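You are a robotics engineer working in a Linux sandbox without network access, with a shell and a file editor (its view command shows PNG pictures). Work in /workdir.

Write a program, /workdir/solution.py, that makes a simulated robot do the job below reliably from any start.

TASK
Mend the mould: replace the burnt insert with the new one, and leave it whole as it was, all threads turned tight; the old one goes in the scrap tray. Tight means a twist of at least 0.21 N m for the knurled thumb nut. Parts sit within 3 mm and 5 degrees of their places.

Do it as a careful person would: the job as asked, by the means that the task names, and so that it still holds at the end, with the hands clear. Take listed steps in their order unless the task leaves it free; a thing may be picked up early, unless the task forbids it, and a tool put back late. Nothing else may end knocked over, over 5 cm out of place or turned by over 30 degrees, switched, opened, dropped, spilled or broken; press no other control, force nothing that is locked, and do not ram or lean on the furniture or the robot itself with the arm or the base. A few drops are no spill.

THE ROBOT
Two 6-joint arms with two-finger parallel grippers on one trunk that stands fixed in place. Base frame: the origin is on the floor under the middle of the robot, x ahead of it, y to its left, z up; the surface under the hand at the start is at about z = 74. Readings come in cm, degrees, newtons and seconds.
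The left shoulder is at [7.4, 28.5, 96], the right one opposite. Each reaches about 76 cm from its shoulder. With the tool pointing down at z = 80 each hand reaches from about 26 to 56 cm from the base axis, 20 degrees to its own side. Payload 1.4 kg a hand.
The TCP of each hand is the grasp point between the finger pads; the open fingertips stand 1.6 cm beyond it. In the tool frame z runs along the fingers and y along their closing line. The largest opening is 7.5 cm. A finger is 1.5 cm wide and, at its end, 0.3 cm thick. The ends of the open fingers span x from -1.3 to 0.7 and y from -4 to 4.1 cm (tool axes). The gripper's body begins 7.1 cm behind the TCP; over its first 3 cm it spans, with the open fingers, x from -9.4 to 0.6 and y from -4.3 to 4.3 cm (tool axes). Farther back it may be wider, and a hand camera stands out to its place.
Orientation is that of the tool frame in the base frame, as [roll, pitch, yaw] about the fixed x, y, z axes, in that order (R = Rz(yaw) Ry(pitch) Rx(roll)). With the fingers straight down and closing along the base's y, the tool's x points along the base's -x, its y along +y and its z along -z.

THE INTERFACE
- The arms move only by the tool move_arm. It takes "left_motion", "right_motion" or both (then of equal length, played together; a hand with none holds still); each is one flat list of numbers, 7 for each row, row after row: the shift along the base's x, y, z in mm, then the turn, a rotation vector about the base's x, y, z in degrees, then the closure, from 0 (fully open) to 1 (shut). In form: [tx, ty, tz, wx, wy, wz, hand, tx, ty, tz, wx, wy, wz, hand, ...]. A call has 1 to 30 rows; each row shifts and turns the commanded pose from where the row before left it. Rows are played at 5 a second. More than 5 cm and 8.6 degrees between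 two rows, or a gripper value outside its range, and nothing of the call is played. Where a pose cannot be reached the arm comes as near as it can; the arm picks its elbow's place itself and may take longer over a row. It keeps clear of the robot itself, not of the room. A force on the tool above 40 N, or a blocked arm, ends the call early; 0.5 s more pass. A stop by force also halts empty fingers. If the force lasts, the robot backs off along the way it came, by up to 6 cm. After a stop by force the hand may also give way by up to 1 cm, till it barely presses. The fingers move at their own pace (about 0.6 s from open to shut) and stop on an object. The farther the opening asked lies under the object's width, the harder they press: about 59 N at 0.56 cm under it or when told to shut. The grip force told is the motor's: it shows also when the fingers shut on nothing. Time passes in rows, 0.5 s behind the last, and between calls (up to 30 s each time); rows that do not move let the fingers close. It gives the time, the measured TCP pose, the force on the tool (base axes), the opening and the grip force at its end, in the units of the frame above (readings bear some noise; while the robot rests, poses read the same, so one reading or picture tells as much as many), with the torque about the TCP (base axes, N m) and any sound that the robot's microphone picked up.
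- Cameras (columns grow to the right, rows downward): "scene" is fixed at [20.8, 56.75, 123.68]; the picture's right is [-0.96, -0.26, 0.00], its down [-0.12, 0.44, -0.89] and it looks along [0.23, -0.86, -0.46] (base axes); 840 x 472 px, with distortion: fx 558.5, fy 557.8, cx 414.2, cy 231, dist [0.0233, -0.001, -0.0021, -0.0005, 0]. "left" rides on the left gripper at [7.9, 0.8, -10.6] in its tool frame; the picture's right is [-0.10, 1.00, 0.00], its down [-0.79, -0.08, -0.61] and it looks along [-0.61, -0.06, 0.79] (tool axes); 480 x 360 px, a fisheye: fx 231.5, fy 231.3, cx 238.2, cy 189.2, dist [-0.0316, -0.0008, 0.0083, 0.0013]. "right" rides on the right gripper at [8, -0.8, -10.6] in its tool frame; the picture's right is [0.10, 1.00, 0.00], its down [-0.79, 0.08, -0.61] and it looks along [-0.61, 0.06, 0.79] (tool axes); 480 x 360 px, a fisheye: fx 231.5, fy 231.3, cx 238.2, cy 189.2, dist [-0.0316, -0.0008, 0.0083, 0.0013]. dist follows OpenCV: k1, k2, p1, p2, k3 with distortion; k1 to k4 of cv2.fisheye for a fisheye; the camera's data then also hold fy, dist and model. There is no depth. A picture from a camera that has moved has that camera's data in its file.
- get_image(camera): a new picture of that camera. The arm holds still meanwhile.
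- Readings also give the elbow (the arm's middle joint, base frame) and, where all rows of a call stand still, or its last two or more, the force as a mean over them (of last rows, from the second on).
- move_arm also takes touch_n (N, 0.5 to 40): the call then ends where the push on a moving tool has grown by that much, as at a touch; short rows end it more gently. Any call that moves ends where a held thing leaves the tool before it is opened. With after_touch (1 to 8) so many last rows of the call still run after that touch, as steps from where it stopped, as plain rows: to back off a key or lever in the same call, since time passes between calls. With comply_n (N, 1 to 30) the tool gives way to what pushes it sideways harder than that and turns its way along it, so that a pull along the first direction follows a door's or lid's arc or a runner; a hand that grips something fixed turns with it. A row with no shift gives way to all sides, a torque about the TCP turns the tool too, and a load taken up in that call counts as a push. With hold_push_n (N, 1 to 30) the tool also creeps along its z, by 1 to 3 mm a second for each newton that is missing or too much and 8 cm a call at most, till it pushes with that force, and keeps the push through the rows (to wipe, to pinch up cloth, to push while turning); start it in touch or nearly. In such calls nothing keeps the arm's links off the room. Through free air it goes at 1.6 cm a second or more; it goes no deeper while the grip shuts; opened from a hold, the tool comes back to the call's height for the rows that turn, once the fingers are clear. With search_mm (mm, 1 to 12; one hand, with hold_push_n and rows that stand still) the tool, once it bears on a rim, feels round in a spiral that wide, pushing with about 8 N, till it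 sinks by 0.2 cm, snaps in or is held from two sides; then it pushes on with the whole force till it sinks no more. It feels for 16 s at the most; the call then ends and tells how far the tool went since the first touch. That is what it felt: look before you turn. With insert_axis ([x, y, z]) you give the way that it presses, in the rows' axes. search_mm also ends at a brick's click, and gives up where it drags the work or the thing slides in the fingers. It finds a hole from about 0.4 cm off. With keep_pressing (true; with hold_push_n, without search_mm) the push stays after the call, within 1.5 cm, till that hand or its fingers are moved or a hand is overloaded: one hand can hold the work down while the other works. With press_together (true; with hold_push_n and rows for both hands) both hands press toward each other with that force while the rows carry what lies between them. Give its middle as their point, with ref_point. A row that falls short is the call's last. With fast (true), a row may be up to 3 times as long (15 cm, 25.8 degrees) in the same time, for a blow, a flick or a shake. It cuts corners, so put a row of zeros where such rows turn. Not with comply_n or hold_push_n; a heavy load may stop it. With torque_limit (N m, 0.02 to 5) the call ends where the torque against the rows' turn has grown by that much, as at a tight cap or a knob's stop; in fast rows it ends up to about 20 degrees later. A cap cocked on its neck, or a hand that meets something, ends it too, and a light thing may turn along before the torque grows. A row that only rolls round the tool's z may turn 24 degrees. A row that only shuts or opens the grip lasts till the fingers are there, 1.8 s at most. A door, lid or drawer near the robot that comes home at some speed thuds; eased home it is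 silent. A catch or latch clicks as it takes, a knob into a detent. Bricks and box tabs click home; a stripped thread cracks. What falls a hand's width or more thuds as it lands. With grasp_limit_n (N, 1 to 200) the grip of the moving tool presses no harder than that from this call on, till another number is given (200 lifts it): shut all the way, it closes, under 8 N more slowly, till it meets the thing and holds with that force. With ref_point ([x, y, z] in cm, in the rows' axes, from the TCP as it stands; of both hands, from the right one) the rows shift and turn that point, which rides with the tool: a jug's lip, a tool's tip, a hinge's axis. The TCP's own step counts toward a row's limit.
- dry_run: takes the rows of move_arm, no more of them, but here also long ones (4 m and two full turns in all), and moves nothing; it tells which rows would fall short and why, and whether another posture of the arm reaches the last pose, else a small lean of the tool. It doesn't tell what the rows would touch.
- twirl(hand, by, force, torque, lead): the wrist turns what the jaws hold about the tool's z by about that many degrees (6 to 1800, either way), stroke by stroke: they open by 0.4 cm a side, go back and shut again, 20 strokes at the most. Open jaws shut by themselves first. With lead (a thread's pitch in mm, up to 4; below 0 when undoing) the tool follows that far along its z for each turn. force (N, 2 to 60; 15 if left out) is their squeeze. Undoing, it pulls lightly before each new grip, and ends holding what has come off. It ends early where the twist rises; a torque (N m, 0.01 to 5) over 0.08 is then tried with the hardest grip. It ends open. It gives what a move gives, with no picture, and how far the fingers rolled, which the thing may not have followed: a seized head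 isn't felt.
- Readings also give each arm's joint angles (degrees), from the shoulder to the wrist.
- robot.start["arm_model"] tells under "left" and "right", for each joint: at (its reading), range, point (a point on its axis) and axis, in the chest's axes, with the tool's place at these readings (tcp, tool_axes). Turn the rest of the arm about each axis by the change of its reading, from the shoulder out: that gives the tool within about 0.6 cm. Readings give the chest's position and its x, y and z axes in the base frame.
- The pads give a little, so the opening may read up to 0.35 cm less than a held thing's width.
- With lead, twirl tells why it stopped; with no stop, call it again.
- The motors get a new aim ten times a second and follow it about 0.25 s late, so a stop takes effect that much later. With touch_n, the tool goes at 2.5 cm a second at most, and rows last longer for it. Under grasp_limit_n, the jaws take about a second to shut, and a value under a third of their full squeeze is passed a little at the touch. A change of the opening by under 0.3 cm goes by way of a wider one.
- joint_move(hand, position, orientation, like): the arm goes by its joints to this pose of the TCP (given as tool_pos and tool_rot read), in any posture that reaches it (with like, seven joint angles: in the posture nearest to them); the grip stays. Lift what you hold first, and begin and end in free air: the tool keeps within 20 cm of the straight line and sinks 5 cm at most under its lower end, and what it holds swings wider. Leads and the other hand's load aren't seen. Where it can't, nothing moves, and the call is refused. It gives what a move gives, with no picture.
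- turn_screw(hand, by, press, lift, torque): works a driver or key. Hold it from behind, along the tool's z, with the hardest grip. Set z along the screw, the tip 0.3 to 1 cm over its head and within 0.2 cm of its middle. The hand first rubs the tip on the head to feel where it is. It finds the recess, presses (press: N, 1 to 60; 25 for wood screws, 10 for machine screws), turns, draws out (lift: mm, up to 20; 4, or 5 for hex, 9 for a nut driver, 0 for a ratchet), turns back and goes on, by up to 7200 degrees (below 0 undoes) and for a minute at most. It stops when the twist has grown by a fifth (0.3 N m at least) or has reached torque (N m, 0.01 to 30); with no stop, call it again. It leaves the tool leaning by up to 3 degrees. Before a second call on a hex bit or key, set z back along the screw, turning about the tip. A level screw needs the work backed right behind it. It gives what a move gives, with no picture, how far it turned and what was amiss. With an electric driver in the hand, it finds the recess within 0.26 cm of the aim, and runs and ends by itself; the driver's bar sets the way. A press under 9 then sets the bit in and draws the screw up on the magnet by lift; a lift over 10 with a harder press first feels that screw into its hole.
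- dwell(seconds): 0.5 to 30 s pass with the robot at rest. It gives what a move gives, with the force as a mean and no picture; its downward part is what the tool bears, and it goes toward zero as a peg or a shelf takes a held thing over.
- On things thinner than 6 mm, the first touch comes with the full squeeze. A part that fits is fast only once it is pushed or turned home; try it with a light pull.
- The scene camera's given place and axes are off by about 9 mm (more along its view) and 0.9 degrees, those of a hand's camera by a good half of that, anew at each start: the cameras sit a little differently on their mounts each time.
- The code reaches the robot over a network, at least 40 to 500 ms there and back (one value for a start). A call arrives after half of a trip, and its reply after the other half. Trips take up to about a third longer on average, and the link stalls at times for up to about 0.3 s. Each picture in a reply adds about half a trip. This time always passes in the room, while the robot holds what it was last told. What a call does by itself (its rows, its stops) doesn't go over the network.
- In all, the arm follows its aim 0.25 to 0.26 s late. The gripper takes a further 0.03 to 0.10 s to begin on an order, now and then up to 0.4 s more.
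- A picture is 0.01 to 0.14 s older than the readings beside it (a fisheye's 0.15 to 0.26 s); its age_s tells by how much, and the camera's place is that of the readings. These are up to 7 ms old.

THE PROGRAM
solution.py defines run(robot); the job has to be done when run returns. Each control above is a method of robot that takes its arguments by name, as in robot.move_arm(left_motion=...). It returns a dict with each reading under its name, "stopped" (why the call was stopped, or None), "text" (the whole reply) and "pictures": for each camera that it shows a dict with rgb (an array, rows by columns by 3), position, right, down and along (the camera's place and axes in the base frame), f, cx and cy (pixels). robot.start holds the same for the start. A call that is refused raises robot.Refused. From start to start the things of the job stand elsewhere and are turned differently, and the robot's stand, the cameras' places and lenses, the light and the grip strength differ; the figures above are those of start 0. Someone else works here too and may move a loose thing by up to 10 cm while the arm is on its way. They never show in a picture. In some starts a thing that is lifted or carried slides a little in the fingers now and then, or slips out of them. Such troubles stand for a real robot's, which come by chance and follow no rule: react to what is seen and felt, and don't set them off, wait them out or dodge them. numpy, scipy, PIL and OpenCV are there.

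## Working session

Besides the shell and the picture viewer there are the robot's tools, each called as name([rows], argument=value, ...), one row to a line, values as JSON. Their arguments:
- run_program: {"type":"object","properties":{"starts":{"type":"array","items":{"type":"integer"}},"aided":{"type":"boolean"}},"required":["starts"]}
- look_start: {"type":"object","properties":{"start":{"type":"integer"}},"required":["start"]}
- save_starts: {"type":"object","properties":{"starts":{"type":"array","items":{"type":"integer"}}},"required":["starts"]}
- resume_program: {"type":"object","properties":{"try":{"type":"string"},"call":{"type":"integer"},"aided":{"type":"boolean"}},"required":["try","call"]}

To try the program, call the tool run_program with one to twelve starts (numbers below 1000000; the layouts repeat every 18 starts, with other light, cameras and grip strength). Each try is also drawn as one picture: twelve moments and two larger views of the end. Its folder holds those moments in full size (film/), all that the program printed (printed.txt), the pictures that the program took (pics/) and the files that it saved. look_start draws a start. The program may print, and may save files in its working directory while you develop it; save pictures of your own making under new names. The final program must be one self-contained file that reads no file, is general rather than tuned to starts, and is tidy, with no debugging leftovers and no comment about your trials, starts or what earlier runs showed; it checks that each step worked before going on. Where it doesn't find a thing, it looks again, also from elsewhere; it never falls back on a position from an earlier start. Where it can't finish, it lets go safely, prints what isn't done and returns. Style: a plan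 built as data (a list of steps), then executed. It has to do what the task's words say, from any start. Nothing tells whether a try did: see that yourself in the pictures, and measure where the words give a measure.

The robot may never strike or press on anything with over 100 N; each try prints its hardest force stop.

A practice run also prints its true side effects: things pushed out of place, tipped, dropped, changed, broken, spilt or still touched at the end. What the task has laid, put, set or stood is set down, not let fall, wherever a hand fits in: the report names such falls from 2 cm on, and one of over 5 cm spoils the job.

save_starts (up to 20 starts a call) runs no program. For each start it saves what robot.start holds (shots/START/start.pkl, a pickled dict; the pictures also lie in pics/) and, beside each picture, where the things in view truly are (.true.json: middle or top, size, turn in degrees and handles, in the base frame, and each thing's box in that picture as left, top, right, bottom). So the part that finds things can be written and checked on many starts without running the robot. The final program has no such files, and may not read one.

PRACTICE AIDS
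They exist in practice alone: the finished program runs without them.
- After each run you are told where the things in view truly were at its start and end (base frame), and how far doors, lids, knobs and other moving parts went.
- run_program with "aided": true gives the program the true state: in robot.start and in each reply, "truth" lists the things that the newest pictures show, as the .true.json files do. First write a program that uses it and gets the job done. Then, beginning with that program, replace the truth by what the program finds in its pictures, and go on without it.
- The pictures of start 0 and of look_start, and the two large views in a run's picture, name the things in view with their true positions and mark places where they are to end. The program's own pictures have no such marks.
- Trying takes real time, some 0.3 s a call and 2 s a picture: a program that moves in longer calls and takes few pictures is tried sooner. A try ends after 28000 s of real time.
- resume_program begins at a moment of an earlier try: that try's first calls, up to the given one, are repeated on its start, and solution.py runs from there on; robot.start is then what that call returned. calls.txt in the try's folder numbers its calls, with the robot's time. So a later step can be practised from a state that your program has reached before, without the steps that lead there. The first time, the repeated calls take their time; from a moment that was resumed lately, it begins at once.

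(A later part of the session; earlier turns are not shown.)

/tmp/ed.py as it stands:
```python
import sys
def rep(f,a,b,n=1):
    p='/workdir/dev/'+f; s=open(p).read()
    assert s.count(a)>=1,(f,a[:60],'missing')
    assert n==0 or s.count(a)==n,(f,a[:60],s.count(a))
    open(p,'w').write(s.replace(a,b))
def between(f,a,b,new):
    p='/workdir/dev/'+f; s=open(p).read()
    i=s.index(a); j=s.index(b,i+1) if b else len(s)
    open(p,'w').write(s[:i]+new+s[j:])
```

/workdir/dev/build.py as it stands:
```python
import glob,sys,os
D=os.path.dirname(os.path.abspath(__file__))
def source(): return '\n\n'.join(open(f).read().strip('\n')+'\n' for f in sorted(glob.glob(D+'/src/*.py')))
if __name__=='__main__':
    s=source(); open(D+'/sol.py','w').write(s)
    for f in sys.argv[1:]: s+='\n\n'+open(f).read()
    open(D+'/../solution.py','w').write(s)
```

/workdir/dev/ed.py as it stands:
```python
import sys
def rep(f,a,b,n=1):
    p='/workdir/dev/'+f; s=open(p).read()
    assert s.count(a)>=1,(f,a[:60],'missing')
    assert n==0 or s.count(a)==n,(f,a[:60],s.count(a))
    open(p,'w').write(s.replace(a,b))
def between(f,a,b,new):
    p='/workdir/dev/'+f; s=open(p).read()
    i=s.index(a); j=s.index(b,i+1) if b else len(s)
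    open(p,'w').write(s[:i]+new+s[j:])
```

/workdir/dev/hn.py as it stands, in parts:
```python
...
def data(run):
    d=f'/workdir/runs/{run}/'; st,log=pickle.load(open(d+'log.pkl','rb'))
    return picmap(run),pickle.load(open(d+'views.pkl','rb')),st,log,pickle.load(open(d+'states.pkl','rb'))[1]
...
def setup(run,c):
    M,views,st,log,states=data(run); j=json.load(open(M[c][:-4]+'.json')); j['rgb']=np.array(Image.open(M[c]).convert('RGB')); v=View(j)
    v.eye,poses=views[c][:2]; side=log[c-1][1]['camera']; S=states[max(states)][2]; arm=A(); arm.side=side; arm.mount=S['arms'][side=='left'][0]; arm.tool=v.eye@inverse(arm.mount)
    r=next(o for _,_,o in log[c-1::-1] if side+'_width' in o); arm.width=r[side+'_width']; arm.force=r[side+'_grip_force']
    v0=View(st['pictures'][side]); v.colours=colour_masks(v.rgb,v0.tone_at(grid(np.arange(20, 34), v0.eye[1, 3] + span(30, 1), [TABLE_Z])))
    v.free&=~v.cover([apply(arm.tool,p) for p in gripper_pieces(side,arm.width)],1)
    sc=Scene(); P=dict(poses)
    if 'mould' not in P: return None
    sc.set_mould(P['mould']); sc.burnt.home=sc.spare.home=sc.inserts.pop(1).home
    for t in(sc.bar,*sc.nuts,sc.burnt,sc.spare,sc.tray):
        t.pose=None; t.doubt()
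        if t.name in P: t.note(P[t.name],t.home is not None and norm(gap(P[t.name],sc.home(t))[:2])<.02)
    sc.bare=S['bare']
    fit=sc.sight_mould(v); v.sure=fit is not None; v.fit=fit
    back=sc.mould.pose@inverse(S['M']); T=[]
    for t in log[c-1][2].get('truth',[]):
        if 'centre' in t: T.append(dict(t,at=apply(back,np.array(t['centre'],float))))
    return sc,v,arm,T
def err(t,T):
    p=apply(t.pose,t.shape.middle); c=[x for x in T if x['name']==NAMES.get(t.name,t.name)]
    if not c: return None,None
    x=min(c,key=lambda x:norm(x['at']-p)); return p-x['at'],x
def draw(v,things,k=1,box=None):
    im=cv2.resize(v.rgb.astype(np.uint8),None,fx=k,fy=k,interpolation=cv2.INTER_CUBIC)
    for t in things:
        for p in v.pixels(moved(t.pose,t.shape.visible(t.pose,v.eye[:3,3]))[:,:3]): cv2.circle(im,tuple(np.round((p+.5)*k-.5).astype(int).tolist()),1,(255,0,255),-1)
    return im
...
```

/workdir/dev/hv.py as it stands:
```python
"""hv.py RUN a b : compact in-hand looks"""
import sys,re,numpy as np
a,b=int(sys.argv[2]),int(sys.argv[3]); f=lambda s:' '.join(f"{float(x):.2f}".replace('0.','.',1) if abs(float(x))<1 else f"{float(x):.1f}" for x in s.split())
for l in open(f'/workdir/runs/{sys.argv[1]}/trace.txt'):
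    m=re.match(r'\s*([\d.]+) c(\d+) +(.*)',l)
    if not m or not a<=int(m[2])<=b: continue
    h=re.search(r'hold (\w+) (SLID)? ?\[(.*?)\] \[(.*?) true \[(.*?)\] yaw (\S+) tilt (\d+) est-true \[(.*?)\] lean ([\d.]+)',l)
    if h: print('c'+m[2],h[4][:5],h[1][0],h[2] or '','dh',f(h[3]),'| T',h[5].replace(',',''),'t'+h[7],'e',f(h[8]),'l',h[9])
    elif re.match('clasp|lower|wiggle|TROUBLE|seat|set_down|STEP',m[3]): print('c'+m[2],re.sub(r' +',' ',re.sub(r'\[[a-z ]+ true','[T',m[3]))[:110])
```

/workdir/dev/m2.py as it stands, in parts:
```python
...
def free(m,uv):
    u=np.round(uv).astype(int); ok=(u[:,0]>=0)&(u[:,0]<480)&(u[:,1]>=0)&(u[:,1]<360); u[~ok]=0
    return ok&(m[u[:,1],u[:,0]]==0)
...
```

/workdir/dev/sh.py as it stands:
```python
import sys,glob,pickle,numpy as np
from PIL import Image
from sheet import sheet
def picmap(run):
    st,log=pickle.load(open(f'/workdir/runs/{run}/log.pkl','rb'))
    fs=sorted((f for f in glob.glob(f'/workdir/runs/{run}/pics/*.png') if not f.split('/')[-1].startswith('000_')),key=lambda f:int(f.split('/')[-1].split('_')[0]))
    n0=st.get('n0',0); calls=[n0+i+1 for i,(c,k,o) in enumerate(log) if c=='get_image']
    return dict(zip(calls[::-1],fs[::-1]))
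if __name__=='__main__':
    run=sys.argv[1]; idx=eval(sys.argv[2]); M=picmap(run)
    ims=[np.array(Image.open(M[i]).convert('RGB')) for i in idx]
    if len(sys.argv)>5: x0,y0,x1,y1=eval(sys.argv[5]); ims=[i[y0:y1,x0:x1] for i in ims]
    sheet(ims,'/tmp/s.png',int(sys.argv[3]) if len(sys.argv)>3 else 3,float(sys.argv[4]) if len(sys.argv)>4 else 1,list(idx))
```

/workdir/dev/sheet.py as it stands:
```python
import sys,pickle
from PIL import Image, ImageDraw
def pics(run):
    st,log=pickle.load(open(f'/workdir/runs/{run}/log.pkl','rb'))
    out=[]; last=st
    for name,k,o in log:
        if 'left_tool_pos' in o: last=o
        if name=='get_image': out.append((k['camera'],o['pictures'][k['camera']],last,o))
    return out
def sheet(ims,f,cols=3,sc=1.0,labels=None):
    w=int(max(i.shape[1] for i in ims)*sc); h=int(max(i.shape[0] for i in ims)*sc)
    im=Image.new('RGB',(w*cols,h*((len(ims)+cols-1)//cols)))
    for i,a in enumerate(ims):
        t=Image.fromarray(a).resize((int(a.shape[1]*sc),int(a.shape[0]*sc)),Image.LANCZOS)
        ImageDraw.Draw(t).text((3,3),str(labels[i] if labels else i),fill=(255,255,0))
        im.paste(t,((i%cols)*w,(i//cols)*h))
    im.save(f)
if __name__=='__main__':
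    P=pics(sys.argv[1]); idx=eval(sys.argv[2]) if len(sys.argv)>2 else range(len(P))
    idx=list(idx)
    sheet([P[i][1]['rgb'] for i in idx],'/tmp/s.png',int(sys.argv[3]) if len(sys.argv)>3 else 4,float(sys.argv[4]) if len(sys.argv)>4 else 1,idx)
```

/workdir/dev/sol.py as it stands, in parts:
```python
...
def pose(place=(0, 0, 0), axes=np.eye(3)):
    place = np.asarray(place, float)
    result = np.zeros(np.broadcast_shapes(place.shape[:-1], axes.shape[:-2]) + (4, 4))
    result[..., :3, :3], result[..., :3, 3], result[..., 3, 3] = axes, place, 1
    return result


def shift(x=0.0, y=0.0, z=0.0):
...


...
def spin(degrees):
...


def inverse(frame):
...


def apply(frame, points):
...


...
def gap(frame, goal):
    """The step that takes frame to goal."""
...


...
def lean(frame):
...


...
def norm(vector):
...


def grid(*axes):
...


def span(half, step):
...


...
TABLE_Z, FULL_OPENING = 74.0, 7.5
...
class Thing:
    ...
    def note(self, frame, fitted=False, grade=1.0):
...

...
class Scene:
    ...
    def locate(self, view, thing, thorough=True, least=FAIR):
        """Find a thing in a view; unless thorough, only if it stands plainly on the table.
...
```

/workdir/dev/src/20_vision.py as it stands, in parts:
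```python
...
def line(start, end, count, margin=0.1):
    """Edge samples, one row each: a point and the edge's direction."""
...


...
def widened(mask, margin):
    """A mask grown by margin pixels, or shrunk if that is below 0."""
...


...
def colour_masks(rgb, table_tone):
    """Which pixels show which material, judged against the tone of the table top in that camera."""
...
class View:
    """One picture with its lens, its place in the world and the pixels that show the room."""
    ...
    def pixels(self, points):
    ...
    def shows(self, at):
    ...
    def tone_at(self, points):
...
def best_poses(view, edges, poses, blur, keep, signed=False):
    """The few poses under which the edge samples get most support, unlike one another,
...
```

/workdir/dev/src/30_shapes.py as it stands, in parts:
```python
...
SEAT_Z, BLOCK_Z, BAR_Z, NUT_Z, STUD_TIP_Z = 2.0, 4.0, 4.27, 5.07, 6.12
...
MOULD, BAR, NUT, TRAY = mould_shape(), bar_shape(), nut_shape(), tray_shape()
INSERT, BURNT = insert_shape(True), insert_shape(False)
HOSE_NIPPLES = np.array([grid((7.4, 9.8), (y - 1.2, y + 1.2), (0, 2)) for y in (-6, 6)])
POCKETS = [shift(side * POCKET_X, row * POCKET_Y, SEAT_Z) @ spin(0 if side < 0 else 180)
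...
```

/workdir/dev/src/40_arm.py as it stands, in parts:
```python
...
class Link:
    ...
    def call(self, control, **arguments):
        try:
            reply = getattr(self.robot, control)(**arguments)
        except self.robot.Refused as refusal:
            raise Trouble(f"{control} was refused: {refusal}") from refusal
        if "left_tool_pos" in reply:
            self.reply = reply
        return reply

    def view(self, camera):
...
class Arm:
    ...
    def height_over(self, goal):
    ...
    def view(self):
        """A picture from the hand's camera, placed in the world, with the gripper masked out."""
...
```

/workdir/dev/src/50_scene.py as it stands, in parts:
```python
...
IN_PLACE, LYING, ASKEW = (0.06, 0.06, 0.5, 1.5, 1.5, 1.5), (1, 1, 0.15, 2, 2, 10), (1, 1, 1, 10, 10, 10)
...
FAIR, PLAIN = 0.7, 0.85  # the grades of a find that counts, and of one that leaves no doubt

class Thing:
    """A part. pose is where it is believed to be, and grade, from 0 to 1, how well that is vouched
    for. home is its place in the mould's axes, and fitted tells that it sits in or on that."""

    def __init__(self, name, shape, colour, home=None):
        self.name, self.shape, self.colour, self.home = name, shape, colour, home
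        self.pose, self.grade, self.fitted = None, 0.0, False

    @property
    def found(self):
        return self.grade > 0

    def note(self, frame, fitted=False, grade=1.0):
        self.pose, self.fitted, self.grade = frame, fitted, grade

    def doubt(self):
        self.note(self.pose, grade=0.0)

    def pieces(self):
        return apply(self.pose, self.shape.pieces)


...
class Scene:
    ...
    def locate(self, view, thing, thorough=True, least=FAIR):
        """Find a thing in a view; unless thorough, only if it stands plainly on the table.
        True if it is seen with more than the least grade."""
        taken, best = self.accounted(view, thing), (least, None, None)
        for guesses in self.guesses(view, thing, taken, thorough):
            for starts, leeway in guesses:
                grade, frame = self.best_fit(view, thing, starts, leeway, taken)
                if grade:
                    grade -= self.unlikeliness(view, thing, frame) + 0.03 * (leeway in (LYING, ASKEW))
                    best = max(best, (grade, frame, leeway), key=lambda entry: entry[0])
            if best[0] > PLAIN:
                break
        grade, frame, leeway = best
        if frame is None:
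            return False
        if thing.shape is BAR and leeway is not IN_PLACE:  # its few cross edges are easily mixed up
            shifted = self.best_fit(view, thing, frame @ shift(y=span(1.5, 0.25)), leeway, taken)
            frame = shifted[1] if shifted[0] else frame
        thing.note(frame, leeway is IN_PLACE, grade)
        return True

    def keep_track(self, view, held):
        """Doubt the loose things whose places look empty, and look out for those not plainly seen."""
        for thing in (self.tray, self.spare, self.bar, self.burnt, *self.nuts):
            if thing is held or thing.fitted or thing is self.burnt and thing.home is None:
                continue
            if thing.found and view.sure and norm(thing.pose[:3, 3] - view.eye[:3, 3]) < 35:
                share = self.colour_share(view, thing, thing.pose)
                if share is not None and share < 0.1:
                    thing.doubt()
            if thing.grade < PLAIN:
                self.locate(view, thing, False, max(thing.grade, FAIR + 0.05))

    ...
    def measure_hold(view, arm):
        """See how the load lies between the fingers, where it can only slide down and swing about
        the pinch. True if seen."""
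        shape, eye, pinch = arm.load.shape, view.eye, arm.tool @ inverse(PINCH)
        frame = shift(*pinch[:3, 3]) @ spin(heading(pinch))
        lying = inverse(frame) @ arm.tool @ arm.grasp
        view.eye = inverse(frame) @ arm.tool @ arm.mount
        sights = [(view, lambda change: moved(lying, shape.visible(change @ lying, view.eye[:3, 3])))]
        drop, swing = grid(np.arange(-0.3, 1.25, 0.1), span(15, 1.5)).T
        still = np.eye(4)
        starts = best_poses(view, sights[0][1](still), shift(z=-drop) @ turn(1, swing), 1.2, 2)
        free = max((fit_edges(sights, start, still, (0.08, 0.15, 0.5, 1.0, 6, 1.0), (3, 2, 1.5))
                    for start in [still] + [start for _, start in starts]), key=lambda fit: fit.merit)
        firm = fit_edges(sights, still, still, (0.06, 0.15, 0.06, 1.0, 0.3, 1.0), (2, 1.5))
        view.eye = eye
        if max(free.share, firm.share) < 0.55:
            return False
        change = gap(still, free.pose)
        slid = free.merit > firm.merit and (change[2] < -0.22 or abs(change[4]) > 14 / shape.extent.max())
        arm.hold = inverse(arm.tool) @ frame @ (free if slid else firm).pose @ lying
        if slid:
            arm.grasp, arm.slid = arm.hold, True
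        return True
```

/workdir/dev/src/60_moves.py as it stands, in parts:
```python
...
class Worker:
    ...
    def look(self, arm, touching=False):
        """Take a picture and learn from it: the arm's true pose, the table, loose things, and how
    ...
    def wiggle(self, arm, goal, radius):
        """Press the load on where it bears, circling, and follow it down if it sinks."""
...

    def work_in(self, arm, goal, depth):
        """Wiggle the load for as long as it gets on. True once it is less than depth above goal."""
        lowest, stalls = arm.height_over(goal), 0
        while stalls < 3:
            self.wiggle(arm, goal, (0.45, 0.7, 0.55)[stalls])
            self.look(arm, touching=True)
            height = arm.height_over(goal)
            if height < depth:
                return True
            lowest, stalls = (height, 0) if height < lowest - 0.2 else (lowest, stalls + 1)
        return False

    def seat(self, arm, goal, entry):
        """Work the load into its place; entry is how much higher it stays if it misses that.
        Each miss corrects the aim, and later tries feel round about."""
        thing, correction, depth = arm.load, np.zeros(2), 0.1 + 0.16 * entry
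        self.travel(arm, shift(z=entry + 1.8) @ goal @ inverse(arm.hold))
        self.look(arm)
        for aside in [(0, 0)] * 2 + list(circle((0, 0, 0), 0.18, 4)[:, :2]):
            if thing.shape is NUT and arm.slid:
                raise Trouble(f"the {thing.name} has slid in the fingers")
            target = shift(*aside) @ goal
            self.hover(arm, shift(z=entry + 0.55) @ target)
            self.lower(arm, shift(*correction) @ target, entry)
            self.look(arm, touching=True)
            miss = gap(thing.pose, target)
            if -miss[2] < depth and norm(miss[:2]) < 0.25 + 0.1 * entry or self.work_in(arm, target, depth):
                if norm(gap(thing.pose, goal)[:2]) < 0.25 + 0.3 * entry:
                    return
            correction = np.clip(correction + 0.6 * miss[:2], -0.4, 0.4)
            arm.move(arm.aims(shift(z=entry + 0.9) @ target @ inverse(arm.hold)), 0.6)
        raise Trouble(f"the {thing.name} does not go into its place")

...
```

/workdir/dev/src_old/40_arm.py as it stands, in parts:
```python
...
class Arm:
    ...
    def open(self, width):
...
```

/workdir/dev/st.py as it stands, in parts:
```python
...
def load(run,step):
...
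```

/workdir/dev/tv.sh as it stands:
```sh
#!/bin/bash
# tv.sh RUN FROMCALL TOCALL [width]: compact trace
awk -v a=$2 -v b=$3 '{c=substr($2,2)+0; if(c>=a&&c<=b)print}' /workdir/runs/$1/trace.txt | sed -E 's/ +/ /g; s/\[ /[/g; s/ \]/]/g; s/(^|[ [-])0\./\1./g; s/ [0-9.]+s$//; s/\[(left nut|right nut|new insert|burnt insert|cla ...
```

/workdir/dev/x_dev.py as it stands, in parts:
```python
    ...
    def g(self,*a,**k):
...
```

```bash
cd /workdir/dev; ./tv.sh 015_start144 222 231 200 | head -20; cat > v2.py <<'E'
from hn import *
ims=[]
for run,c in (('015_start144',229),('013_start112',236),('013_start125',259),('013_start122',216)):
    sc,v,arm,T=setup(run,c); t=sc.bar; x=[a for a in T if a['name']=='clamp bar'][0]
    t.note(shift(*x['at'][:2],74)@spin(x['yaw']+90)); sc.locate(v,t); print(err(t,T)[0], v.eye[:3,3]-x['at'])
    e=apply(t.pose,np.array([(0,8.44,4),(0,-8.44,4)])); p=v.pixels(e); p=(p[p[:,1].argmin()]*6).astype(int); y0=max(p[1]-150,0)
    ims+= [draw(v,k,6)[y0:y0+300,p[0]-200:p[0]+200] for k in([],[t])]
sheet(ims,'/tmp/s.png',4,1,list(range(8)))
E
python3 v2.py
```

```text
c222 look r [40.67 -18.34 86.74] yaw 18 tilt 12 .93/336 [-.05 -.09 .02 .13 .06 -.19]
c222 locate -> new insert True .94 fitted < P0.94> [T [44.4, -17.1, 78.0] yaw -90.0 tilt 0 est-true [-.01 .06 .01] lean .4]
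c222 STEP 6 put the clamp bar back
c222 route -> clamp bar direct True right cost .1 from [32. -20.58 77.82] yaw 90 tilt 9 to [47.44 -17.11 82.04] yaw 91 tilt 8 lean 1>0
c222 approach clamp bar
c225 look r [32.1 -20.79 81.06] yaw 90 tilt 8 .95/381 [.02 -.07 .03 -.01 -.03 -.12]
c225 locate -> clamp bar True .92 < T0.92 T0.92> [T [32.0, -19.9, 76.0] yaw -90.0 tilt 0 est-true [.02 -.33 .03] lean .6]
c228 settle -> miss [.03 -.05 .15 -.03 -.02 .] lead [. -.02 .08 . .02 .01]
c229 look r [31.94 -20.48 80.87] yaw 91 tilt 9 .96/373 [.01 .02 .02 .02 .06 .11]
c229 locate -> clamp bar True .86 < T0.87 T0.93> [T [32.0, -19.9, 76.0] yaw -90.0 tilt 0 est-true [.03 -.31 .06] lean .4]
c230 approach -> miss [-.08 .09 -.12 -.07 .15 .14]
c231 clasp -> w 1.17 48.2N [T [32.0, -19.9, 76.0] yaw -90.0 tilt 0 est-true [.03 -.31 .06] lean .4]
[ 0.03 -0.31  0.06] [  0.8  -10.19  14.16]
[ 0.1  -0.37  0.05] [  1.14 -10.21  14.96]
[ 0.06 -0.28  0.03] [  1.53 -10.29  14.81]
[ 0.07 -0.1   0.03] [ 1.27 -8.77 13.4 ]
```

View /tmp/s.png

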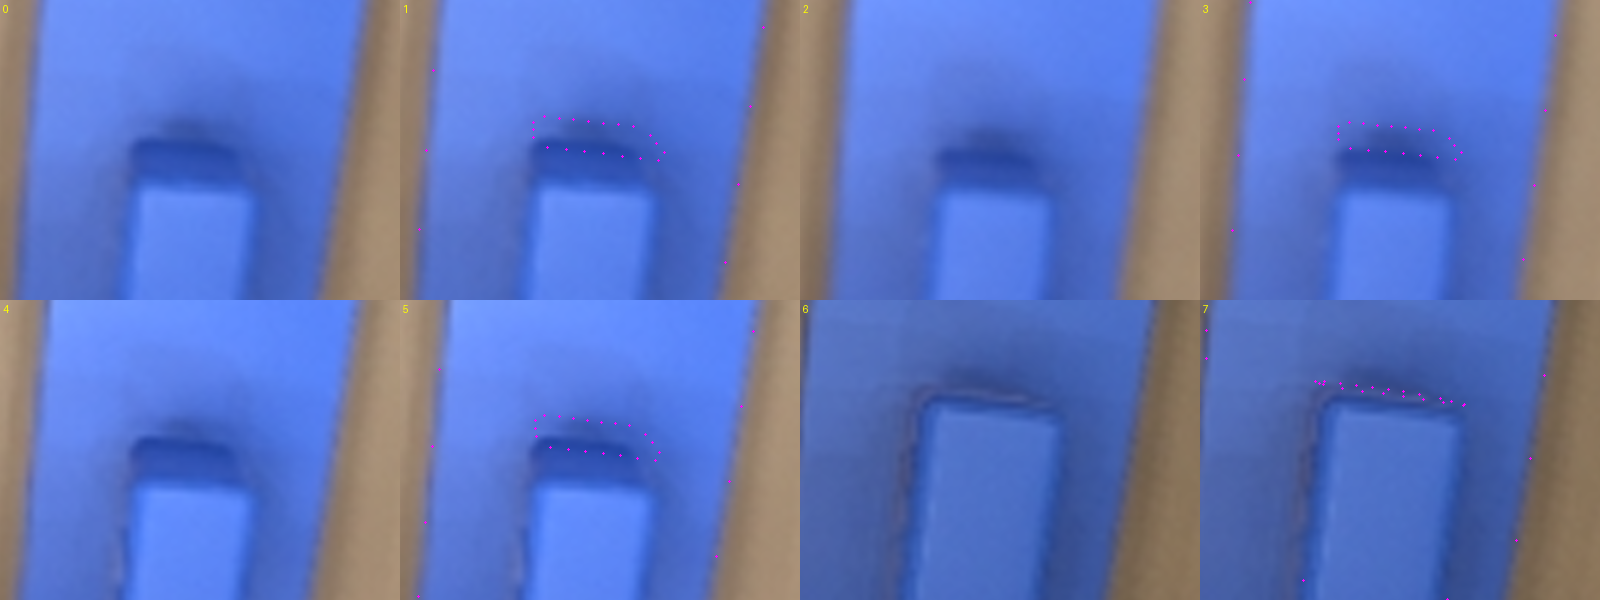

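```bash
cd /workdir/dev; cat > /tmp/e.py <<'E'
from ed import *
between('src/50_scene.py','''        if frame is None:
            return False
        if thing.shape is BAR''','    def keep_track','''        if frame is not None:
            thing.note(frame if leeway is IN_PLACE else lined_up(view, thing.shape, frame), leeway is IN_PLACE, grade)
        return frame is not None

''')
rep('src/30_shapes.py','''HOSE_NIPPLES =''','''RIB_ENDS = np.vstack([line((0.5 * end, 8.44 * end, 4), (-0.5 * end, 8.44 * end, 4), 7) for end in (-1, 1)])
HOSE_NIPPLES =''')
rep('src/50_scene.py','''class Thing:''','''def lined_up(view, shape, frame):
    """The bar's few cross edges are easily mixed up, so its place along its length is taken from
    where the light top of its rib ends. Other shapes stay as they are."""
    if shape is not BAR or lean(frame) > 15:
        return frame
    support, best = best_poses(view, RIB_ENDS, frame @ shift(y=span(1.5, 0.03)), 1.0, 1, signed=True)[0]
    return best if support > 0.05 else frame


class Thing:''')
E
PYTHONPATH=.:$PYTHONPATH python3 /tmp/e.py
cat > v5.py <<'E'
from hn import *
# lengthwise scan on all views where the bar is loose and upright
for run in sys.argv[1:]:
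    M,views,st,log,states=data(run); out=[]
    for c in sorted(views):
        P=dict(views[c][1])
        if 'clamp bar' not in P or norm(P['clamp bar'][:3,3]-views[c][0][:3,3])>24 or norm(P['clamp bar'][:3,3]-P['mould'][:3,3]-(0,0,BAR_Z))<.5: continue
        if c<states[3][0] : continue
        sc,v,arm,T=setup(run,c); t=sc.bar; e0,x=err(t,T)
        if e0 is None: continue
        sup,b=best_poses(v,RIB_ENDS,t.pose@shift(y=span(1.5,.03)),1.0,1,signed=True)[0]; t.pose=b; e=err(t,T)[0]
        out.append(f"{c}{'h' if arm.force>5 and arm.width<2 else ''}:{e0[1]:.1f}>{e[1]:.2f}({sup:.2f})".replace('0.','.'))
    print(run,*out)
E
python3 v5.py 015_start144 015_start143 015_start156 013_start112 013_start122 2>&1 | cut -c1-1300
```

```text
015_start144 159h:-.0>.01(.13) 161h:.0>.08(.11) 165:-.4>.03(.14) 168:-.4>-.15(.03) 171:-.4>-1.86(.00) 175:-.4>-.09(.05) 186:-.4>-1.86(.00) 189:-.4>-1.86(.00) 193:-.4>-1.86(.00) 195:-.4>-1.26(.01) 199:-.4>-1.17(.01) 210:-.4>-1.62(.22) 212:-.4>-.21(.03) 215:-.4>-.18(.04) 218:-.4>-.12(.05) 222:-.4>-.15(.04) 225:-.4>-.00(.13) 229:-.3>.03(.14) 233h:-.3>.04(.15) 235h:-.3>.04(.16) 238h:-.2>.15(.16) 240h:-.3>.09(.17) 242h:-.3>.18(.15) 244h:-.3>.09(.15) 246h:-.3>.07(.15) 248h:-.3>.08(.16) 250h:-.3>.11(.15) 252h:-.3>.14(.16) 254h:-.3>.17(.16) 256h:-.3>.09(.16) 259h:-.4>.08(.16) 261h:-.3>.12(.17) 263h:-.3>.16(.18) 265h:-.3>.15(.18) 267h:-.3>.12(.18) 270h:-.3>.15(.17) 272h:-.4>.10(.15)
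015_start143 184h:.1>-.67(.01) 186h:.0>.02(.04) 190:-.1>-.03(.04) 193:-.1>.03(.07) 197:-.1>.03(.04) 201:-.1>-.00(.06) 203:-.1>.36(.04) 207:-.1>.30(.05) 229:-.1>-1.62(.00) 231:-.1>-1.62(.00) 235:-.1>-1.62(.00) 245:-.1>-1.62(.00) 247:-.1>-1.62(.00) 251:-.1>-1.62(.00) 253:-.1>-.00(.05) 255:-.1>.03(.06) 257:-.1>.03(.04) 259:-.1>1.38(.13) 262:-.1>1.38(.28) 264:-.1>1.29(.31) 268:-.1>1.38(.15) 271:-.1>-.03(.01) 273:-.0>-.06(.00) 275:-.1>-.02(.01) 279h:-.0>-.69(.02) 281h:.0>-.71(.01) 284h:.0>-.72(.01) 288h:-.0>-.76(.01) 290h:-.1>-.77(.00)
015_start156 172h:.1>.12(.30) 174h:.1>.08(.05) 178:-.4>-.54(.02) 181:-.4>-.09(.08) 183:-.4>-.09(.02) 185:-.4>-.12(.02) 189:-.4>-.15(.05) 191:-.4>-1.86(.00) 193:-.4>-1.86(.00) 197:-.4>-1.86(.00) 213:-.4>-.18(.01) 216:-.4>-.18(.06) 220:-.4>-.18(.05) 224:-.4>1.08(.46) 227:-.4>-.00(.04) 229:.0>.04(.24) 233h:.2>.21(.19) 235h:.2>-.75(.41) 239h:.2>-.75(.32) 243h:.1>.05(.24) 247h:.1>.09(.30) 250h:.1>.10(.30) 252h:.1>.06(.28) 255h:.1>.03(.23)
013_start112 164h:.1>.08(.34) 166h:.1>.10(.09) 170:.1>.04(.09) 174:.0>-1.45(.07) 176:.0>-1.45(.06) 180:.0>1.52(.07) 204:.0>.05(.10) 207:.0>1.52(.20) 209:.0>1.52(.20) 213:.0>1.25(.20) 215:.0>1.10(.25) 217:.0>1.04(.25) 219:.0>1.07(.24) 224:.0>1.43(.23) 227:.0>1.52(.16) 231:.0>1.28(.18) 233:.0>1.52(.12) 236:.0>-.04(.14) 238:.4>.03(.15) 241:.0>-.00(.07) 245h:.0>.06(.13) 247h:.1>.13(.33) 250h:-.0>.03(.42) 253h:.0>.03(.46)
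013_start122 164h:.1>.13(.32) 166h:.0>.08(.18) 170:.0>.07(.11) 174:.1>-1.43(.00) 176:.1>-1.43(.00) 178:.1>-1.43(.00) 182:.1>-1.43(.00) 194:.1>-1.43(.00) 196:.1>-1.43(.00) 200:.1>-1.43(.00) 202:.1>-1.43(.00) 204:.1>-1.43(.00) 206:.1>-1.43(.00) 209:.1>-1.43(.00) 211:.1>-1.43(.00) 213:.1>-1.43(.00) 216:.1>.07(.12) 220:.1>.08(.11) 224h:.1>.06(.12) 226h:.0>.13(.39) 228h:-.0>.12(.39) 230h:-.0>.09(.40) 232h:.0>.17(.41)
```

```bash
cd /workdir/dev; cat > /tmp/e.py <<'E'
from ed import *
between('src/50_scene.py','def lined_up','class Thing:','')
between('src/30_shapes.py','RIB_ENDS =','HOSE_NIPPLES =','BAR_ENDS = grid([0], (-14, 14), [0.8])\n')
between('src/50_scene.py','''        if frame is not None:
            thing.note(frame if''','    def keep_track','''        if frame is None:
            return False
        if thing.shape is BAR and leeway is not IN_PLACE and not view.shows(view.pixels(apply(frame, BAR_ENDS))).all():
            # Seen only in part, the bar tells little of its place along its length.
            along = np.inf if thing.pose is None else (inverse(frame) @ thing.pose)[1, 3]
            frame, grade = frame @ shift(y=along if abs(along) < 1.6 else 0), min(grade, PLAIN - 0.07)
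        thing.note(frame, leeway is IN_PLACE, grade)
        return True

''')
rep('src/50_scene.py','abs(change[4]) > 14 / shape.extent.max()','abs(change[4]) > 1.2 + 10 / shape.extent.max()')
between('src/60_moves.py','    def work_in','    def seat','''    def work_in(self, arm, goal, depth):
        """Wiggle the load for as long as it gets on, each time correcting where it strays.
        True once it is less than depth above goal."""
        lowest, stalls, correction = arm.height_over(goal), 0, np.zeros(2)
        while stalls < 3:
            self.wiggle(arm, shift(*correction) @ goal, (0.45, 0.7, 0.55)[stalls])
            self.look(arm, touching=True)
            height = arm.height_over(goal)
            if height < depth:
                return True
            correction = np.clip(correction + 0.7 * gap(arm.load.pose, goal)[:2], -0.45, 0.45)
            lowest, stalls = (height, 0) if height < lowest - 0.2 else (lowest, stalls + 1)
        return False

''')
E
PYTHONPATH=.:$PYTHONPATH python3 /tmp/e.py; python3 hv.py 015_start156 229 300 | cut -c1-120; python3 hv.py 015_start151 176 200;  python3 hv.py 015_start147 214 224; python3 hv.py 015_start143 276 296
```

```text
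c231 clasp -> w 1.19 44.2N [T [32.1, -12.7, 76.0] yaw -90.0 tilt 0 est-true [ 0.02 0.05 -0.16] lean 0.3]
c233 clamp T SLID dh -.17 .06 -.27 -1.7 -2.9 .32 | T 32.1 -12.8 78.7 t0 e .07 .21 .10 l 3.3
c233 seat clamp bar
c235 clamp T SLID dh .00 .01 .00 -.27 -.02 -.01 | T 47.5 -11.8 84.0 t3 e .08 .18 .13 l 0.7
c239 clamp T SLID dh .01 -.02 -.00 .29 -.01 -.06 | T 47.5 -12.0 82.5 t3 e .02 .18 .19 l 0.2
c243 clamp T SLID dh .19 .02 .16 -.07 2.7 -.35 | T 47.5 -12.0 82.5 t3 e -.01 .08 -.04 l 2.4
c247 clamp T SLID dh .01 .01 -.01 -.18 .05 -.01 | T 47.6 -12.4 82.7 t2 e -.04 .08 .04 l 0.7
c250 clamp T SLID dh .01 -.01 -.01 .19 .07 -.01 | T 47.5 -12.2 82.7 t2 e .02 .13 .05 l 0.2
c251 lower -> [1.85] 1.78 off [ 0.07 0.02 1.78 0.27 -0.35 0.05] F [-0.5 0.5 -1.6]
c252 clamp F SLID dh .00 .00 .00 .00 .00 .00 | T 47.6 -12.1 82.1 t2 e -.01 .09 -.03 l 0.4
c254 lower -> [0.87] 0.60 off [0.01 0.02 0.6 0.14 0.04 0.2 ] F [-0.2 0.3 -2.3]
c254 wiggle -> (0.45,) [0.01 0.02 0.6 0.14 0.04 0.2 ]
c255 clamp F SLID dh .00 .00 .00 .00 .00 .00 | T 47.5 -12.0 80.9 t2 e -.00 .06 -.02 l 0.2
c256 wiggle -> (0.45,) [-0.15 0.02 0.09 0.05 0.41 0.46]
c257 clamp F SLID dh .00 .00 .00 .00 .00 .00 | T 47.4 -12.1 80.3 t2 e -.03 .11 .05 l 0.3
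c261 STEP 7 screw the left nut tight
c278 clasp -> w 2.74 52.3N [T [55.5, 11.6, 75.1] yaw -107.0 tilt 0 est-true [-0.07 -0.06 -0.08] lean 0.1]
c280 left  T  dh .02 -.02 .07 .43 .17 -.16 | T 55.3 11.6 77.3 t0 e -.01 -.03 .03 l 0.5
c280 seat left nut
c282 left  T  dh -.00 .01 .00 -.23 .04 .09 | T 47.7 0.8 82.8 t0 e -.09 -.05 .22 l 0.3
c286 left  T  dh .02 .02 -.02 .30 .03 -.10 | T 47.7 0.9 81.5 t1 e -.17 -.07 .23 l 0.3
c287 lower -> [0.29] 0.51 off [ 0.07 -0.09 0.51 -0.33 -0.22 -0.13] F [-1.3 1.7 0.3]
c288 left  F  dh .00 .00 .00 .00 .00 .00 | T 47.8 0.8 81.2 t1 e -.16 -.10 .17 l 0.4
c289 wiggle -> (0.45,) [-0.22 0.14 0.62 0.42 0.4 -0.06]
c290 left  F  dh .00 .00 .00 .00 .00 .00 | T 47.6 1.1 81.2 t1 e -.14 -.06 .13 l 0.4
c291 wiggle -> (0.7,) [-0.21 0.02 0.29 0.23 0.71 -1. ]
c292 left  F  dh .00 .00 .00 .00 .00 .00 | T 47.5 0.8 80.9 t0 e -.20 -.10 .21 l 1.0
c293 wiggle -> (0.45,) [-0.26 -0.09 0.27 -0.05 0.67 -1.02]
c294 left  F  dh .00 .00 .00 .00 .00 .00 | T 47.5 0.8 80.9 t0 e -.19 -.09 .18 l 0.8
c295 wiggle -> (0.7,) [-0.33 -0.2 0.09 0.09 0.91 -0.94]
c296 left  F  dh .00 .00 .00 .00 .00 .00 | T 47.5 0.8 80.9 t0 e -.14 -.06 .04 l 0.9
c298 left  F  dh .00 .00 .00 .00 .00 .00 | T 47.5 0.8 80.8 t0 e .12 .06 .02 l 0.4
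c300 clasp -> w 2.77 34.5N [T [47.5, 0.8, 80.8] yaw 139.0 tilt 0 est-true [ 0. -0. 0.08] lean 0.0]
c178 clasp -> w 3.17 41.8N [T [44.4, -2.0, 78.0] yaw -90.0 tilt 0 est-true [0. 0. 0.] lean 0.0]
c180 burnt T SLID dh .06 -.01 -.25 -.44 3.1 .45 | T 44.1 -1.7 81.4 t1 e .01 -.05 .24 l 3.8
c182 burnt T SLID dh -.30 -.01 .39 .30 -7.5 -.14 | T 39.1 28.0 80.9 t3 e .09 .32 -.16 l 7.3
c182 set_down burnt insert [41.08 28.77 74.01] yaw 90 tilt -1
c184 burnt T SLID dh -.01 -.01 .01 .05 -.01 -.05 | T 39.3 28.1 79.9 t3 e .08 .23 -.22 l 1.1
c186 lower -> [0] 0.27 off [-0.32 0.06 0.27 0.12 0.58 -0.17] F [-1.3 -0.4 5.3]
c193 STEP 5 fit the new insert
c216 clasp -> w 3.18 48.4N [T [29.7, -3.8, 76.0] yaw 0.0 tilt 0 est-true [ 0.3 -0.14 -0.04] lean 0.1]
c218 burnt T  dh -.05 -.03 .00 -.31 .00 .08 | T 29.4 -3.5 78.4 t1 e .12 -.11 .03 l 1.0
c220 burnt T SLID dh .41 .01 .36 .12 3.1 -.02 | T 59.8 10.9 81.2 t3 e .16 -.14 -.05 l 3.5
c220 set_down burnt insert [60.86 10.44 74.22] yaw 169 tilt -0
c222 burnt T SLID dh -.02 -.01 .03 .04 .01 .21 | T 60.2 10.9 79.5 t1 e .19 -.13 -.08 l 1.3
c224 lower -> [0] 0.01 off [-0.17 -0.08 0.01 0.04 -0.03 0.09] F [-3.2 1.4 -2.2]
c277 clasp -> w 1.19 44.0N [T [37.5, -17.5, 76.0] yaw -90.0 tilt 0 est-true [-0.04 -0.14 -0.08] lean 0.3]
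c279 clamp T SLID dh .02 .04 .03 -.02 -.48 .13 | T 37.4 -17.6 78.5 t0 e .07 -.00 -.09 l 0.5
c279 seat clamp bar
c281 clamp T SLID dh -.02 -.01 -.09 .05 .90 -.01 | T 52.5 -16.8 84.1 t0 e .07 .00 .21 l 1.0
c284 clamp T SLID dh .01 .01 .10 .18 -.93 .08 | T 52.6 -16.9 82.8 t1 e .05 -.00 -.08 l 1.0
c288 clamp T SLID dh .01 -.01 -.01 .06 .03 -.02 | T 52.5 -17.0 83.1 t1 e .07 -.04 -.04 l 0.2
c290 clamp T SLID dh .01 -.00 -.02 -.04 .08 .00 | T 52.4 -17.0 82.6 t0 e .06 -.05 -.07 l 0.1
c293 lower -> [1.85] -0.06 off [ 0.04 0.08 -0.06 0.12 -0.19 -0.06] F [ 0. -0.4 -1.9]
c294 clamp F SLID dh .00 .00 .00 .00 .00 .00 | T 52.5 -16.9 80.3 t1 e .03 -.07 -.08 l 0.2
```

```bash
cd /workdir/dev; for s in 143 144 147 151 156; do echo == $s; grep -E "learn_bias|swing_for" ../runs/015_start$s/trace.txt | sed -E 's/ +/ /g' | cut -d' ' -f3- | tr '\n' ';' | cut -c1-330; echo; python3 hv.py 015_start$s 0 999 | awk '/STEP [78]/{p=1} p' | grep -E "lower|wiggle| (left|right) +[TF]" | awk '/lower/{print prev; print} {prev=$0}' | sed -E 's/dh.*\| //; s/ F \[.*//' | tr '\n' ';' ; echo; done;  ./tv.sh 015_start156 100 124 250 | grep -E "look|bias|measure"
```

```text
== 143
c35 swing_for -> right tilt 10 -103..97;c58 learn_bias -> [ 0.02 0. -0.01];c95 swing_for -> right tilt 30 -34..91;c115 learn_bias -> [0.02 0.04 0.03];c298 swing_for -> right tilt 30 -34..91;c408 swing_for -> right tilt 10 -103..97;

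c328 left  T  T 52.7 -4.1 82.0 t1 e -.08 -.03 -.17 l 0.6;c330 lower -> [0.29] 0.00 off [-0.07 0.07 0. 0.16 0.03 -0.27];c431 right T  T 52.5 -29.7 81.7 t1 e .01 -.06 .01 l 0.2;c433 lower -> [0.29] -0.02 off [-0. -0.03 -0.02 -0.2 -0.09 -0.34];
== 144
c35 swing_for -> right tilt 10 -100..100;c56 learn_bias -> [-0.01 0.07 -0.06];c93 swing_for -> right tilt 10 -69..131;c113 learn_bias -> [0.01 0.02 0.01];c280 swing_for -> right tilt 10 -69..131;c363 swing_for -> right tilt 10 -100..100;

c312 left  T  T 47.6 -4.3 82.0 t0 e -.10 .05 -.15 l 0.3;c314 lower -> [0.29] -0.17 off [-0.06 0.04 -0.17 0.1 0.1 -0.21];c383 right T  T 47.5 -29.7 81.6 t1 e .04 .00 -.02 l 0.3;c385 lower -> [0.29] 0.00 off [ 0.06 -0.09 0. -0.09 -0.4 -0.06];
== 147
c35 swing_for -> right tilt 10 -100..100;c56 learn_bias -> [-0.02 0.07 -0.07];c93 swing_for -> right tilt 30 -31..89;c114 learn_bias -> [ 0.01 -0.01 0.02];c282 swing_for -> right tilt 30 -31..89;c376 swing_for -> right tilt 10 -100..100;

c305 left  T  T 52.6 -4.3 81.8 t1 e -.03 -.00 .06 l 0.5;c306 lower -> [0.29] 0.05 off [-0.03 0.09 0.05 0.16 -0.05 0.03];c397 right T  T 52.4 -29.7 81.8 t1 e .00 -.03 -.09 l 0.2;c399 lower -> [0.29] 0.01 off [ 0.03 -0.14 0.01 -0.37 -0.16 -0.09];
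== 151
c35 swing_for -> right tilt 10 -77..123;c56 learn_bias -> [-0.01 -0.03 -0.01];c93 swing_for -> left tilt 10 -127..73;c114 learn_bias -> [-0.02 -0.04 0.04];c241 swing_for -> left tilt 10 -127..73;c324 swing_for -> right tilt 10 -77..123;

c271 left  T  T 47.4 10.8 81.7 t0 e .05 -.03 .07 l 0.2;c273 lower -> [0.29] 0.01 off [-0.02 -0.04 0.01 -0.08 -0.02 -0.08];c345 right T  T 47.5 -14.8 81.9 t0 e -.02 .06 -.03 l 0.1;c347 lower -> [0.29] -0.06 off [ 0.01 0.07 -0.06 -0.02 -0.07 -0.12];
== 156
c35 swing_for -> right tilt 10 -91..109;c56 learn_bias -> [-0.02 0.03 -0.04];c93 swing_for -> left tilt 20 -114..41;c115 learn_bias -> [ 0.1 0.04 -0.08];c261 swing_for -> left tilt 20 -114..41;c355 swing_for -> right tilt 10 -91..109;

c286 left  T  T 47.7 0.9 81.5 t1 e -.17 -.07 .23 l 0.3;c287 lower -> [0.29] 0.51 off [ 0.07 -0.09 0.51 -0.33 -0.22 -0.13];c376 right T  T 47.5 -24.7 81.8 t0 e .03 .03 -.01 l 0.5;c378 lower -> [0.29] -0.04 off [ 0.07 -0.01 -0.04 0.05 -0.25 -0.09];
c101 look l [47.97 1.49 85.51] yaw -114 tilt 20 .90/398 [.12 -.11 .04 .19 -.41 -.05]
c101 measure_rise -> -.03 P0.96 [T [47.5, .8, 80.1] yaw -90.0 tilt 0 est-true [. -. .03] lean .0]
c101 measure_rise -> -.03 P0.96 [T [47.5, .8, 80.1] yaw -90.0 tilt 0 est-true [. -. .03] lean .0]
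c101 measure_rise -> -.01 P0.96 [T [47.5, .8, 80.1] yaw -90.0 tilt 0 est-true [. -. .03] lean .0]
c104 look l [47.78 1.6 84.51] yaw -115 tilt 20 .89/364 [.02 -. -.04 .07 .21 -.11]
c107 look l [47.88 1.74 84.4] yaw -115 tilt 20 .90/366 [.02 .05 -.02 -.02 -.03 .09]
c112 look l [47.89 1.52 81.59] yaw -115 tilt 20 .89/301 [.07 .1 .03 -.04 .16 -.12]
c115 look l [47.39 1.07 81.48] yaw 40 tilt 20 .88/165 [.01 .14 -.08 .04 .11 -.1] hold True [-.01 -.05 -. .53 -.15 -.21] [T [47.5, .8, 80.3] yaw -142.0 tilt 0 est-true [.09 .05 -.15] lean .7]
c115 learn_bias -> [.1 .04 -.08]
```

```bash
cd /workdir/dev; cat > /tmp/e.py <<'E'
from ed import *
between('src/50_scene.py','        change = gap(still, free.pose)','        arm.hold = inverse','''        _, _, rise, _, swing, _ = gap(still, free.pose)
        slid = free.merit > firm.merit + 2 and (rise < 0.1 or arm.slid) and (abs(rise) > 0.2 or abs(swing) > 3.5)
''')
E
PYTHONPATH=.:$PYTHONPATH python3 /tmp/e.py
cat > v6.py <<'E'
from hn import *
rows=[]
for f in sorted(glob.glob('/workdir/shots/*/start.pkl')):
    st=pickle.load(open(f,'rb'))
    for side in('left','right'):
        v=View(st['pictures'][side]); t=v.tone_at(grid(np.arange(20, 34), v.eye[1, 3] + span(30, 1), [TABLE_Z])); m=colour_masks(v.rgb,t); g=v.rgb.mean(2); tb=widened(m['table'],-4)
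        noise=np.std((g-cv2.GaussianBlur(g,(0,0),1.5))[tb]); lap=np.percentile(np.hypot(cv2.Sobel(g,-1,1,0),cv2.Sobel(g,-1,0,1))/8,99.7)/np.median(g[tb])
        rows.append((int(f.split('/')[-2]),side=='left',*t,m['table'].mean(),noise,lap,v.free.mean(),(v.rgb.max(2)>253).mean(),*st[side+'_tool_pos'],*v.focal))
R=np.array(rows); print(len(R)); names='start left warm cold light share noise sharp free sat x y z f fy'.split()
for i in range(2,len(names)): o=np.argsort(R[:,i]); print(names[i],np.percentile(R[:,i],[0,3,50,97,100]),'lo',R[o[:2],:2].tolist(),'hi',R[o[-2:],:2].tolist())
E
python3 v6.py
```

```text
76
warm [0.08 0.12 0.16 0.21 0.23] lo [[206.0, 0.0], [213.0, 1.0]] hi [[205.0, 0.0], [13.0, 1.0]]
cold [-0.29 -0.28 -0.23 -0.17 -0.16] lo [[16.0, 0.0], [9.0, 1.0]] hi [[217.0, 0.0], [205.0, 1.0]]
light [4.75 4.86 5.01 5.21 5.31] lo [[205.0, 0.0], [207.0, 0.0]] hi [[2.0, 0.0], [200.0, 0.0]]
share [0.29 0.32 0.44 0.49 0.5 ] lo [[216.0, 1.0], [205.0, 1.0]] hi [[15.0, 0.0], [6.0, 0.0]]
noise [0.71 0.73 0.8  1.04 1.25] lo [[209.0, 1.0], [205.0, 0.0]] hi [[13.0, 1.0], [7.0, 0.0]]
sharp [0.33 0.36 0.46 0.58 0.6 ] lo [[204.0, 0.0], [12.0, 0.0]] hi [[215.0, 1.0], [211.0, 1.0]]
free [0.83 0.86 0.91 0.91 0.91] lo [[213.0, 0.0], [17.0, 0.0]] hi [[12.0, 0.0], [204.0, 0.0]]
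sat [0.   0.   0.   0.06 0.07] lo [[0.0, 1.0], [0.0, 0.0]] hi [[13.0, 1.0], [216.0, 1.0]]
x [22.01 22.18 27.47 33.66 35.13] lo [[214.0, 0.0], [16.0, 0.0]] hi [[12.0, 0.0], [200.0, 0.0]]
y [-50.46 -50.34  -4.51  44.11  46.25] lo [[16.0, 0.0], [214.0, 0.0]] hi [[203.0, 1.0], [205.0, 1.0]]
z [ 97.78  97.89  98.08 102.98 103.02] lo [[12.0, 1.0], [216.0, 1.0]] hi [[5.0, 1.0], [210.0, 0.0]]
f [231.5 231.5 231.5 231.5 231.5] lo [[0.0, 1.0], [0.0, 0.0]] hi [[9.0, 1.0], [9.0, 0.0]]
fy [231.3 231.3 231.3 231.3 231.3] lo [[0.0, 1.0], [0.0, 0.0]] hi [[9.0, 1.0], [9.0, 0.0]]
```

save_starts(starts=[220,221,222,223,224,225,226,227,228,229,230,231,232,233,234,235,236,237,238,239])

```text
shots/220: start.pkl, pics/000_scene.true.json, pics/000_right.true.json, pics/000_left.true.json
shots/221: start.pkl, pics/000_scene.true.json, pics/000_right.true.json, pics/000_left.true.json
shots/222: start.pkl, pics/000_scene.true.json, pics/000_right.true.json, pics/000_left.true.json
shots/223: start.pkl, pics/000_scene.true.json, pics/000_right.true.json, pics/000_left.true.json
shots/224: start.pkl, pics/000_scene.true.json, pics/000_right.true.json, pics/000_left.true.json
shots/225: start.pkl, pics/000_scene.true.json, pics/000_right.true.json, pics/000_left.true.json
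shots/226: start.pkl, pics/000_scene.true.json, pics/000_right.true.json, pics/000_left.true.json
shots/227: start.pkl, pics/000_scene.true.json, pics/000_right.true.json, pics/000_left.true.json
shots/228: start.pkl, pics/000_scene.true.json, pics/000_right.true.json, pics/000_left.true.json
shots/229: start.pkl, pics/000_scene.true.json, pics/000_right.true.json, pics/000_left.true.json
shots/230: start.pkl, pics/000_scene.true.json, pics/000_right.true.json, pics/000_left.true.json
shots/231: start.pkl, pics/000_scene.true.json, pics/000_right.true.json, pics/000_left.true.json
shots/232: start.pkl, pics/000_scene.true.json, pics/000_right.true.json, pics/000_left.true.json
shots/233: start.pkl, pics/000_scene.true.json, pics/000_right.true.json, pics/000_left.true.json
shots/234: start.pkl, pics/000_scene.true.json, pics/000_right.true.json, pics/000_left.true.json
shots/235: start.pkl, pics/000_scene.true.json, pics/000_right.true.json, pics/000_left.true.json
shots/236: start.pkl, pics/000_scene.true.json, pics/000_right.true.json, pics/000_left.true.json
shots/237: start.pkl, pics/000_scene.true.json, pics/000_right.true.json, pics/000_left.true.json
shots/238: start.pkl, pics/000_scene.true.json, pics/000_right.true.json, pics/000_left.true.json
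shots/239: start.pkl, pics/000_scene.true.json, pics/000_right.true.json, pics/000_left.true.json
```

save_starts(starts=[240,241,242,243,244,245,246,247,248,249,250,251,252,253,254,255,256,257,258,259])

```text
shots/240: start.pkl, pics/000_scene.true.json, pics/000_right.true.json, pics/000_left.true.json
shots/241: start.pkl, pics/000_scene.true.json, pics/000_right.true.json, pics/000_left.true.json
shots/242: start.pkl, pics/000_scene.true.json, pics/000_right.true.json, pics/000_left.true.json
shots/243: start.pkl, pics/000_scene.true.json, pics/000_right.true.json, pics/000_left.true.json
shots/244: start.pkl, pics/000_scene.true.json, pics/000_right.true.json, pics/000_left.true.json
shots/245: start.pkl, pics/000_scene.true.json, pics/000_right.true.json, pics/000_left.true.json
shots/246: start.pkl, pics/000_scene.true.json, pics/000_right.true.json, pics/000_left.true.json
shots/247: start.pkl, pics/000_scene.true.json, pics/000_right.true.json, pics/000_left.true.json
shots/248: start.pkl, pics/000_scene.true.json, pics/000_right.true.json, pics/000_left.true.json
shots/249: start.pkl, pics/000_scene.true.json, pics/000_right.true.json, pics/000_left.true.json
shots/250: start.pkl, pics/000_scene.true.json, pics/000_right.true.json, pics/000_left.true.json
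shots/251: start.pkl, pics/000_scene.true.json, pics/000_right.true.json, pics/000_left.true.json
shots/252: start.pkl, pics/000_scene.true.json, pics/000_right.true.json, pics/000_left.true.json
shots/253: start.pkl, pics/000_scene.true.json, pics/000_right.true.json, pics/000_left.true.json
shots/254: start.pkl, pics/000_scene.true.json, pics/000_right.true.json, pics/000_left.true.json
shots/255: start.pkl, pics/000_scene.true.json, pics/000_right.true.json, pics/000_left.true.json
shots/256: start.pkl, pics/000_scene.true.json, pics/000_right.true.json, pics/000_left.true.json
shots/257: start.pkl, pics/000_scene.true.json, pics/000_right.true.json, pics/000_left.true.json
shots/258: start.pkl, pics/000_scene.true.json, pics/000_right.true.json, pics/000_left.true.json
shots/259: start.pkl, pics/000_scene.true.json, pics/000_right.true.json, pics/000_left.true.json
```

save_starts(starts=[260,261,262,263,264,265,266,267,268,269,270,271,272,273,274,275,276,277,278,279])

```text
shots/260: start.pkl, pics/000_scene.true.json, pics/000_right.true.json, pics/000_left.true.json
shots/261: start.pkl, pics/000_scene.true.json, pics/000_right.true.json, pics/000_left.true.json
shots/262: start.pkl, pics/000_scene.true.json, pics/000_right.true.json, pics/000_left.true.json
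shots/263: start.pkl, pics/000_scene.true.json, pics/000_right.true.json, pics/000_left.true.json
shots/264: start.pkl, pics/000_scene.true.json, pics/000_right.true.json, pics/000_left.true.json
shots/265: start.pkl, pics/000_scene.true.json, pics/000_right.true.json, pics/000_left.true.json
shots/266: start.pkl, pics/000_scene.true.json, pics/000_right.true.json, pics/000_left.true.json
shots/267: start.pkl, pics/000_scene.true.json, pics/000_right.true.json, pics/000_left.true.json
shots/268: start.pkl, pics/000_scene.true.json, pics/000_right.true.json, pics/000_left.true.json
shots/269: start.pkl, pics/000_scene.true.json, pics/000_right.true.json, pics/000_left.true.json
shots/270: start.pkl, pics/000_scene.true.json, pics/000_right.true.json, pics/000_left.true.json
shots/271: start.pkl, pics/000_scene.true.json, pics/000_right.true.json, pics/000_left.true.json
shots/272: start.pkl, pics/000_scene.true.json, pics/000_right.true.json, pics/000_left.true.json
shots/273: start.pkl, pics/000_scene.true.json, pics/000_right.true.json, pics/000_left.true.json
shots/274: start.pkl, pics/000_scene.true.json, pics/000_right.true.json, pics/000_left.true.json
shots/275: start.pkl, pics/000_scene.true.json, pics/000_right.true.json, pics/000_left.true.json
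shots/276: start.pkl, pics/000_scene.true.json, pics/000_right.true.json, pics/000_left.true.json
shots/277: start.pkl, pics/000_scene.true.json, pics/000_right.true.json, pics/000_left.true.json
shots/278: start.pkl, pics/000_scene.true.json, pics/000_right.true.json, pics/000_left.true.json
shots/279: start.pkl, pics/000_scene.true.json, pics/000_right.true.json, pics/000_left.true.json
```

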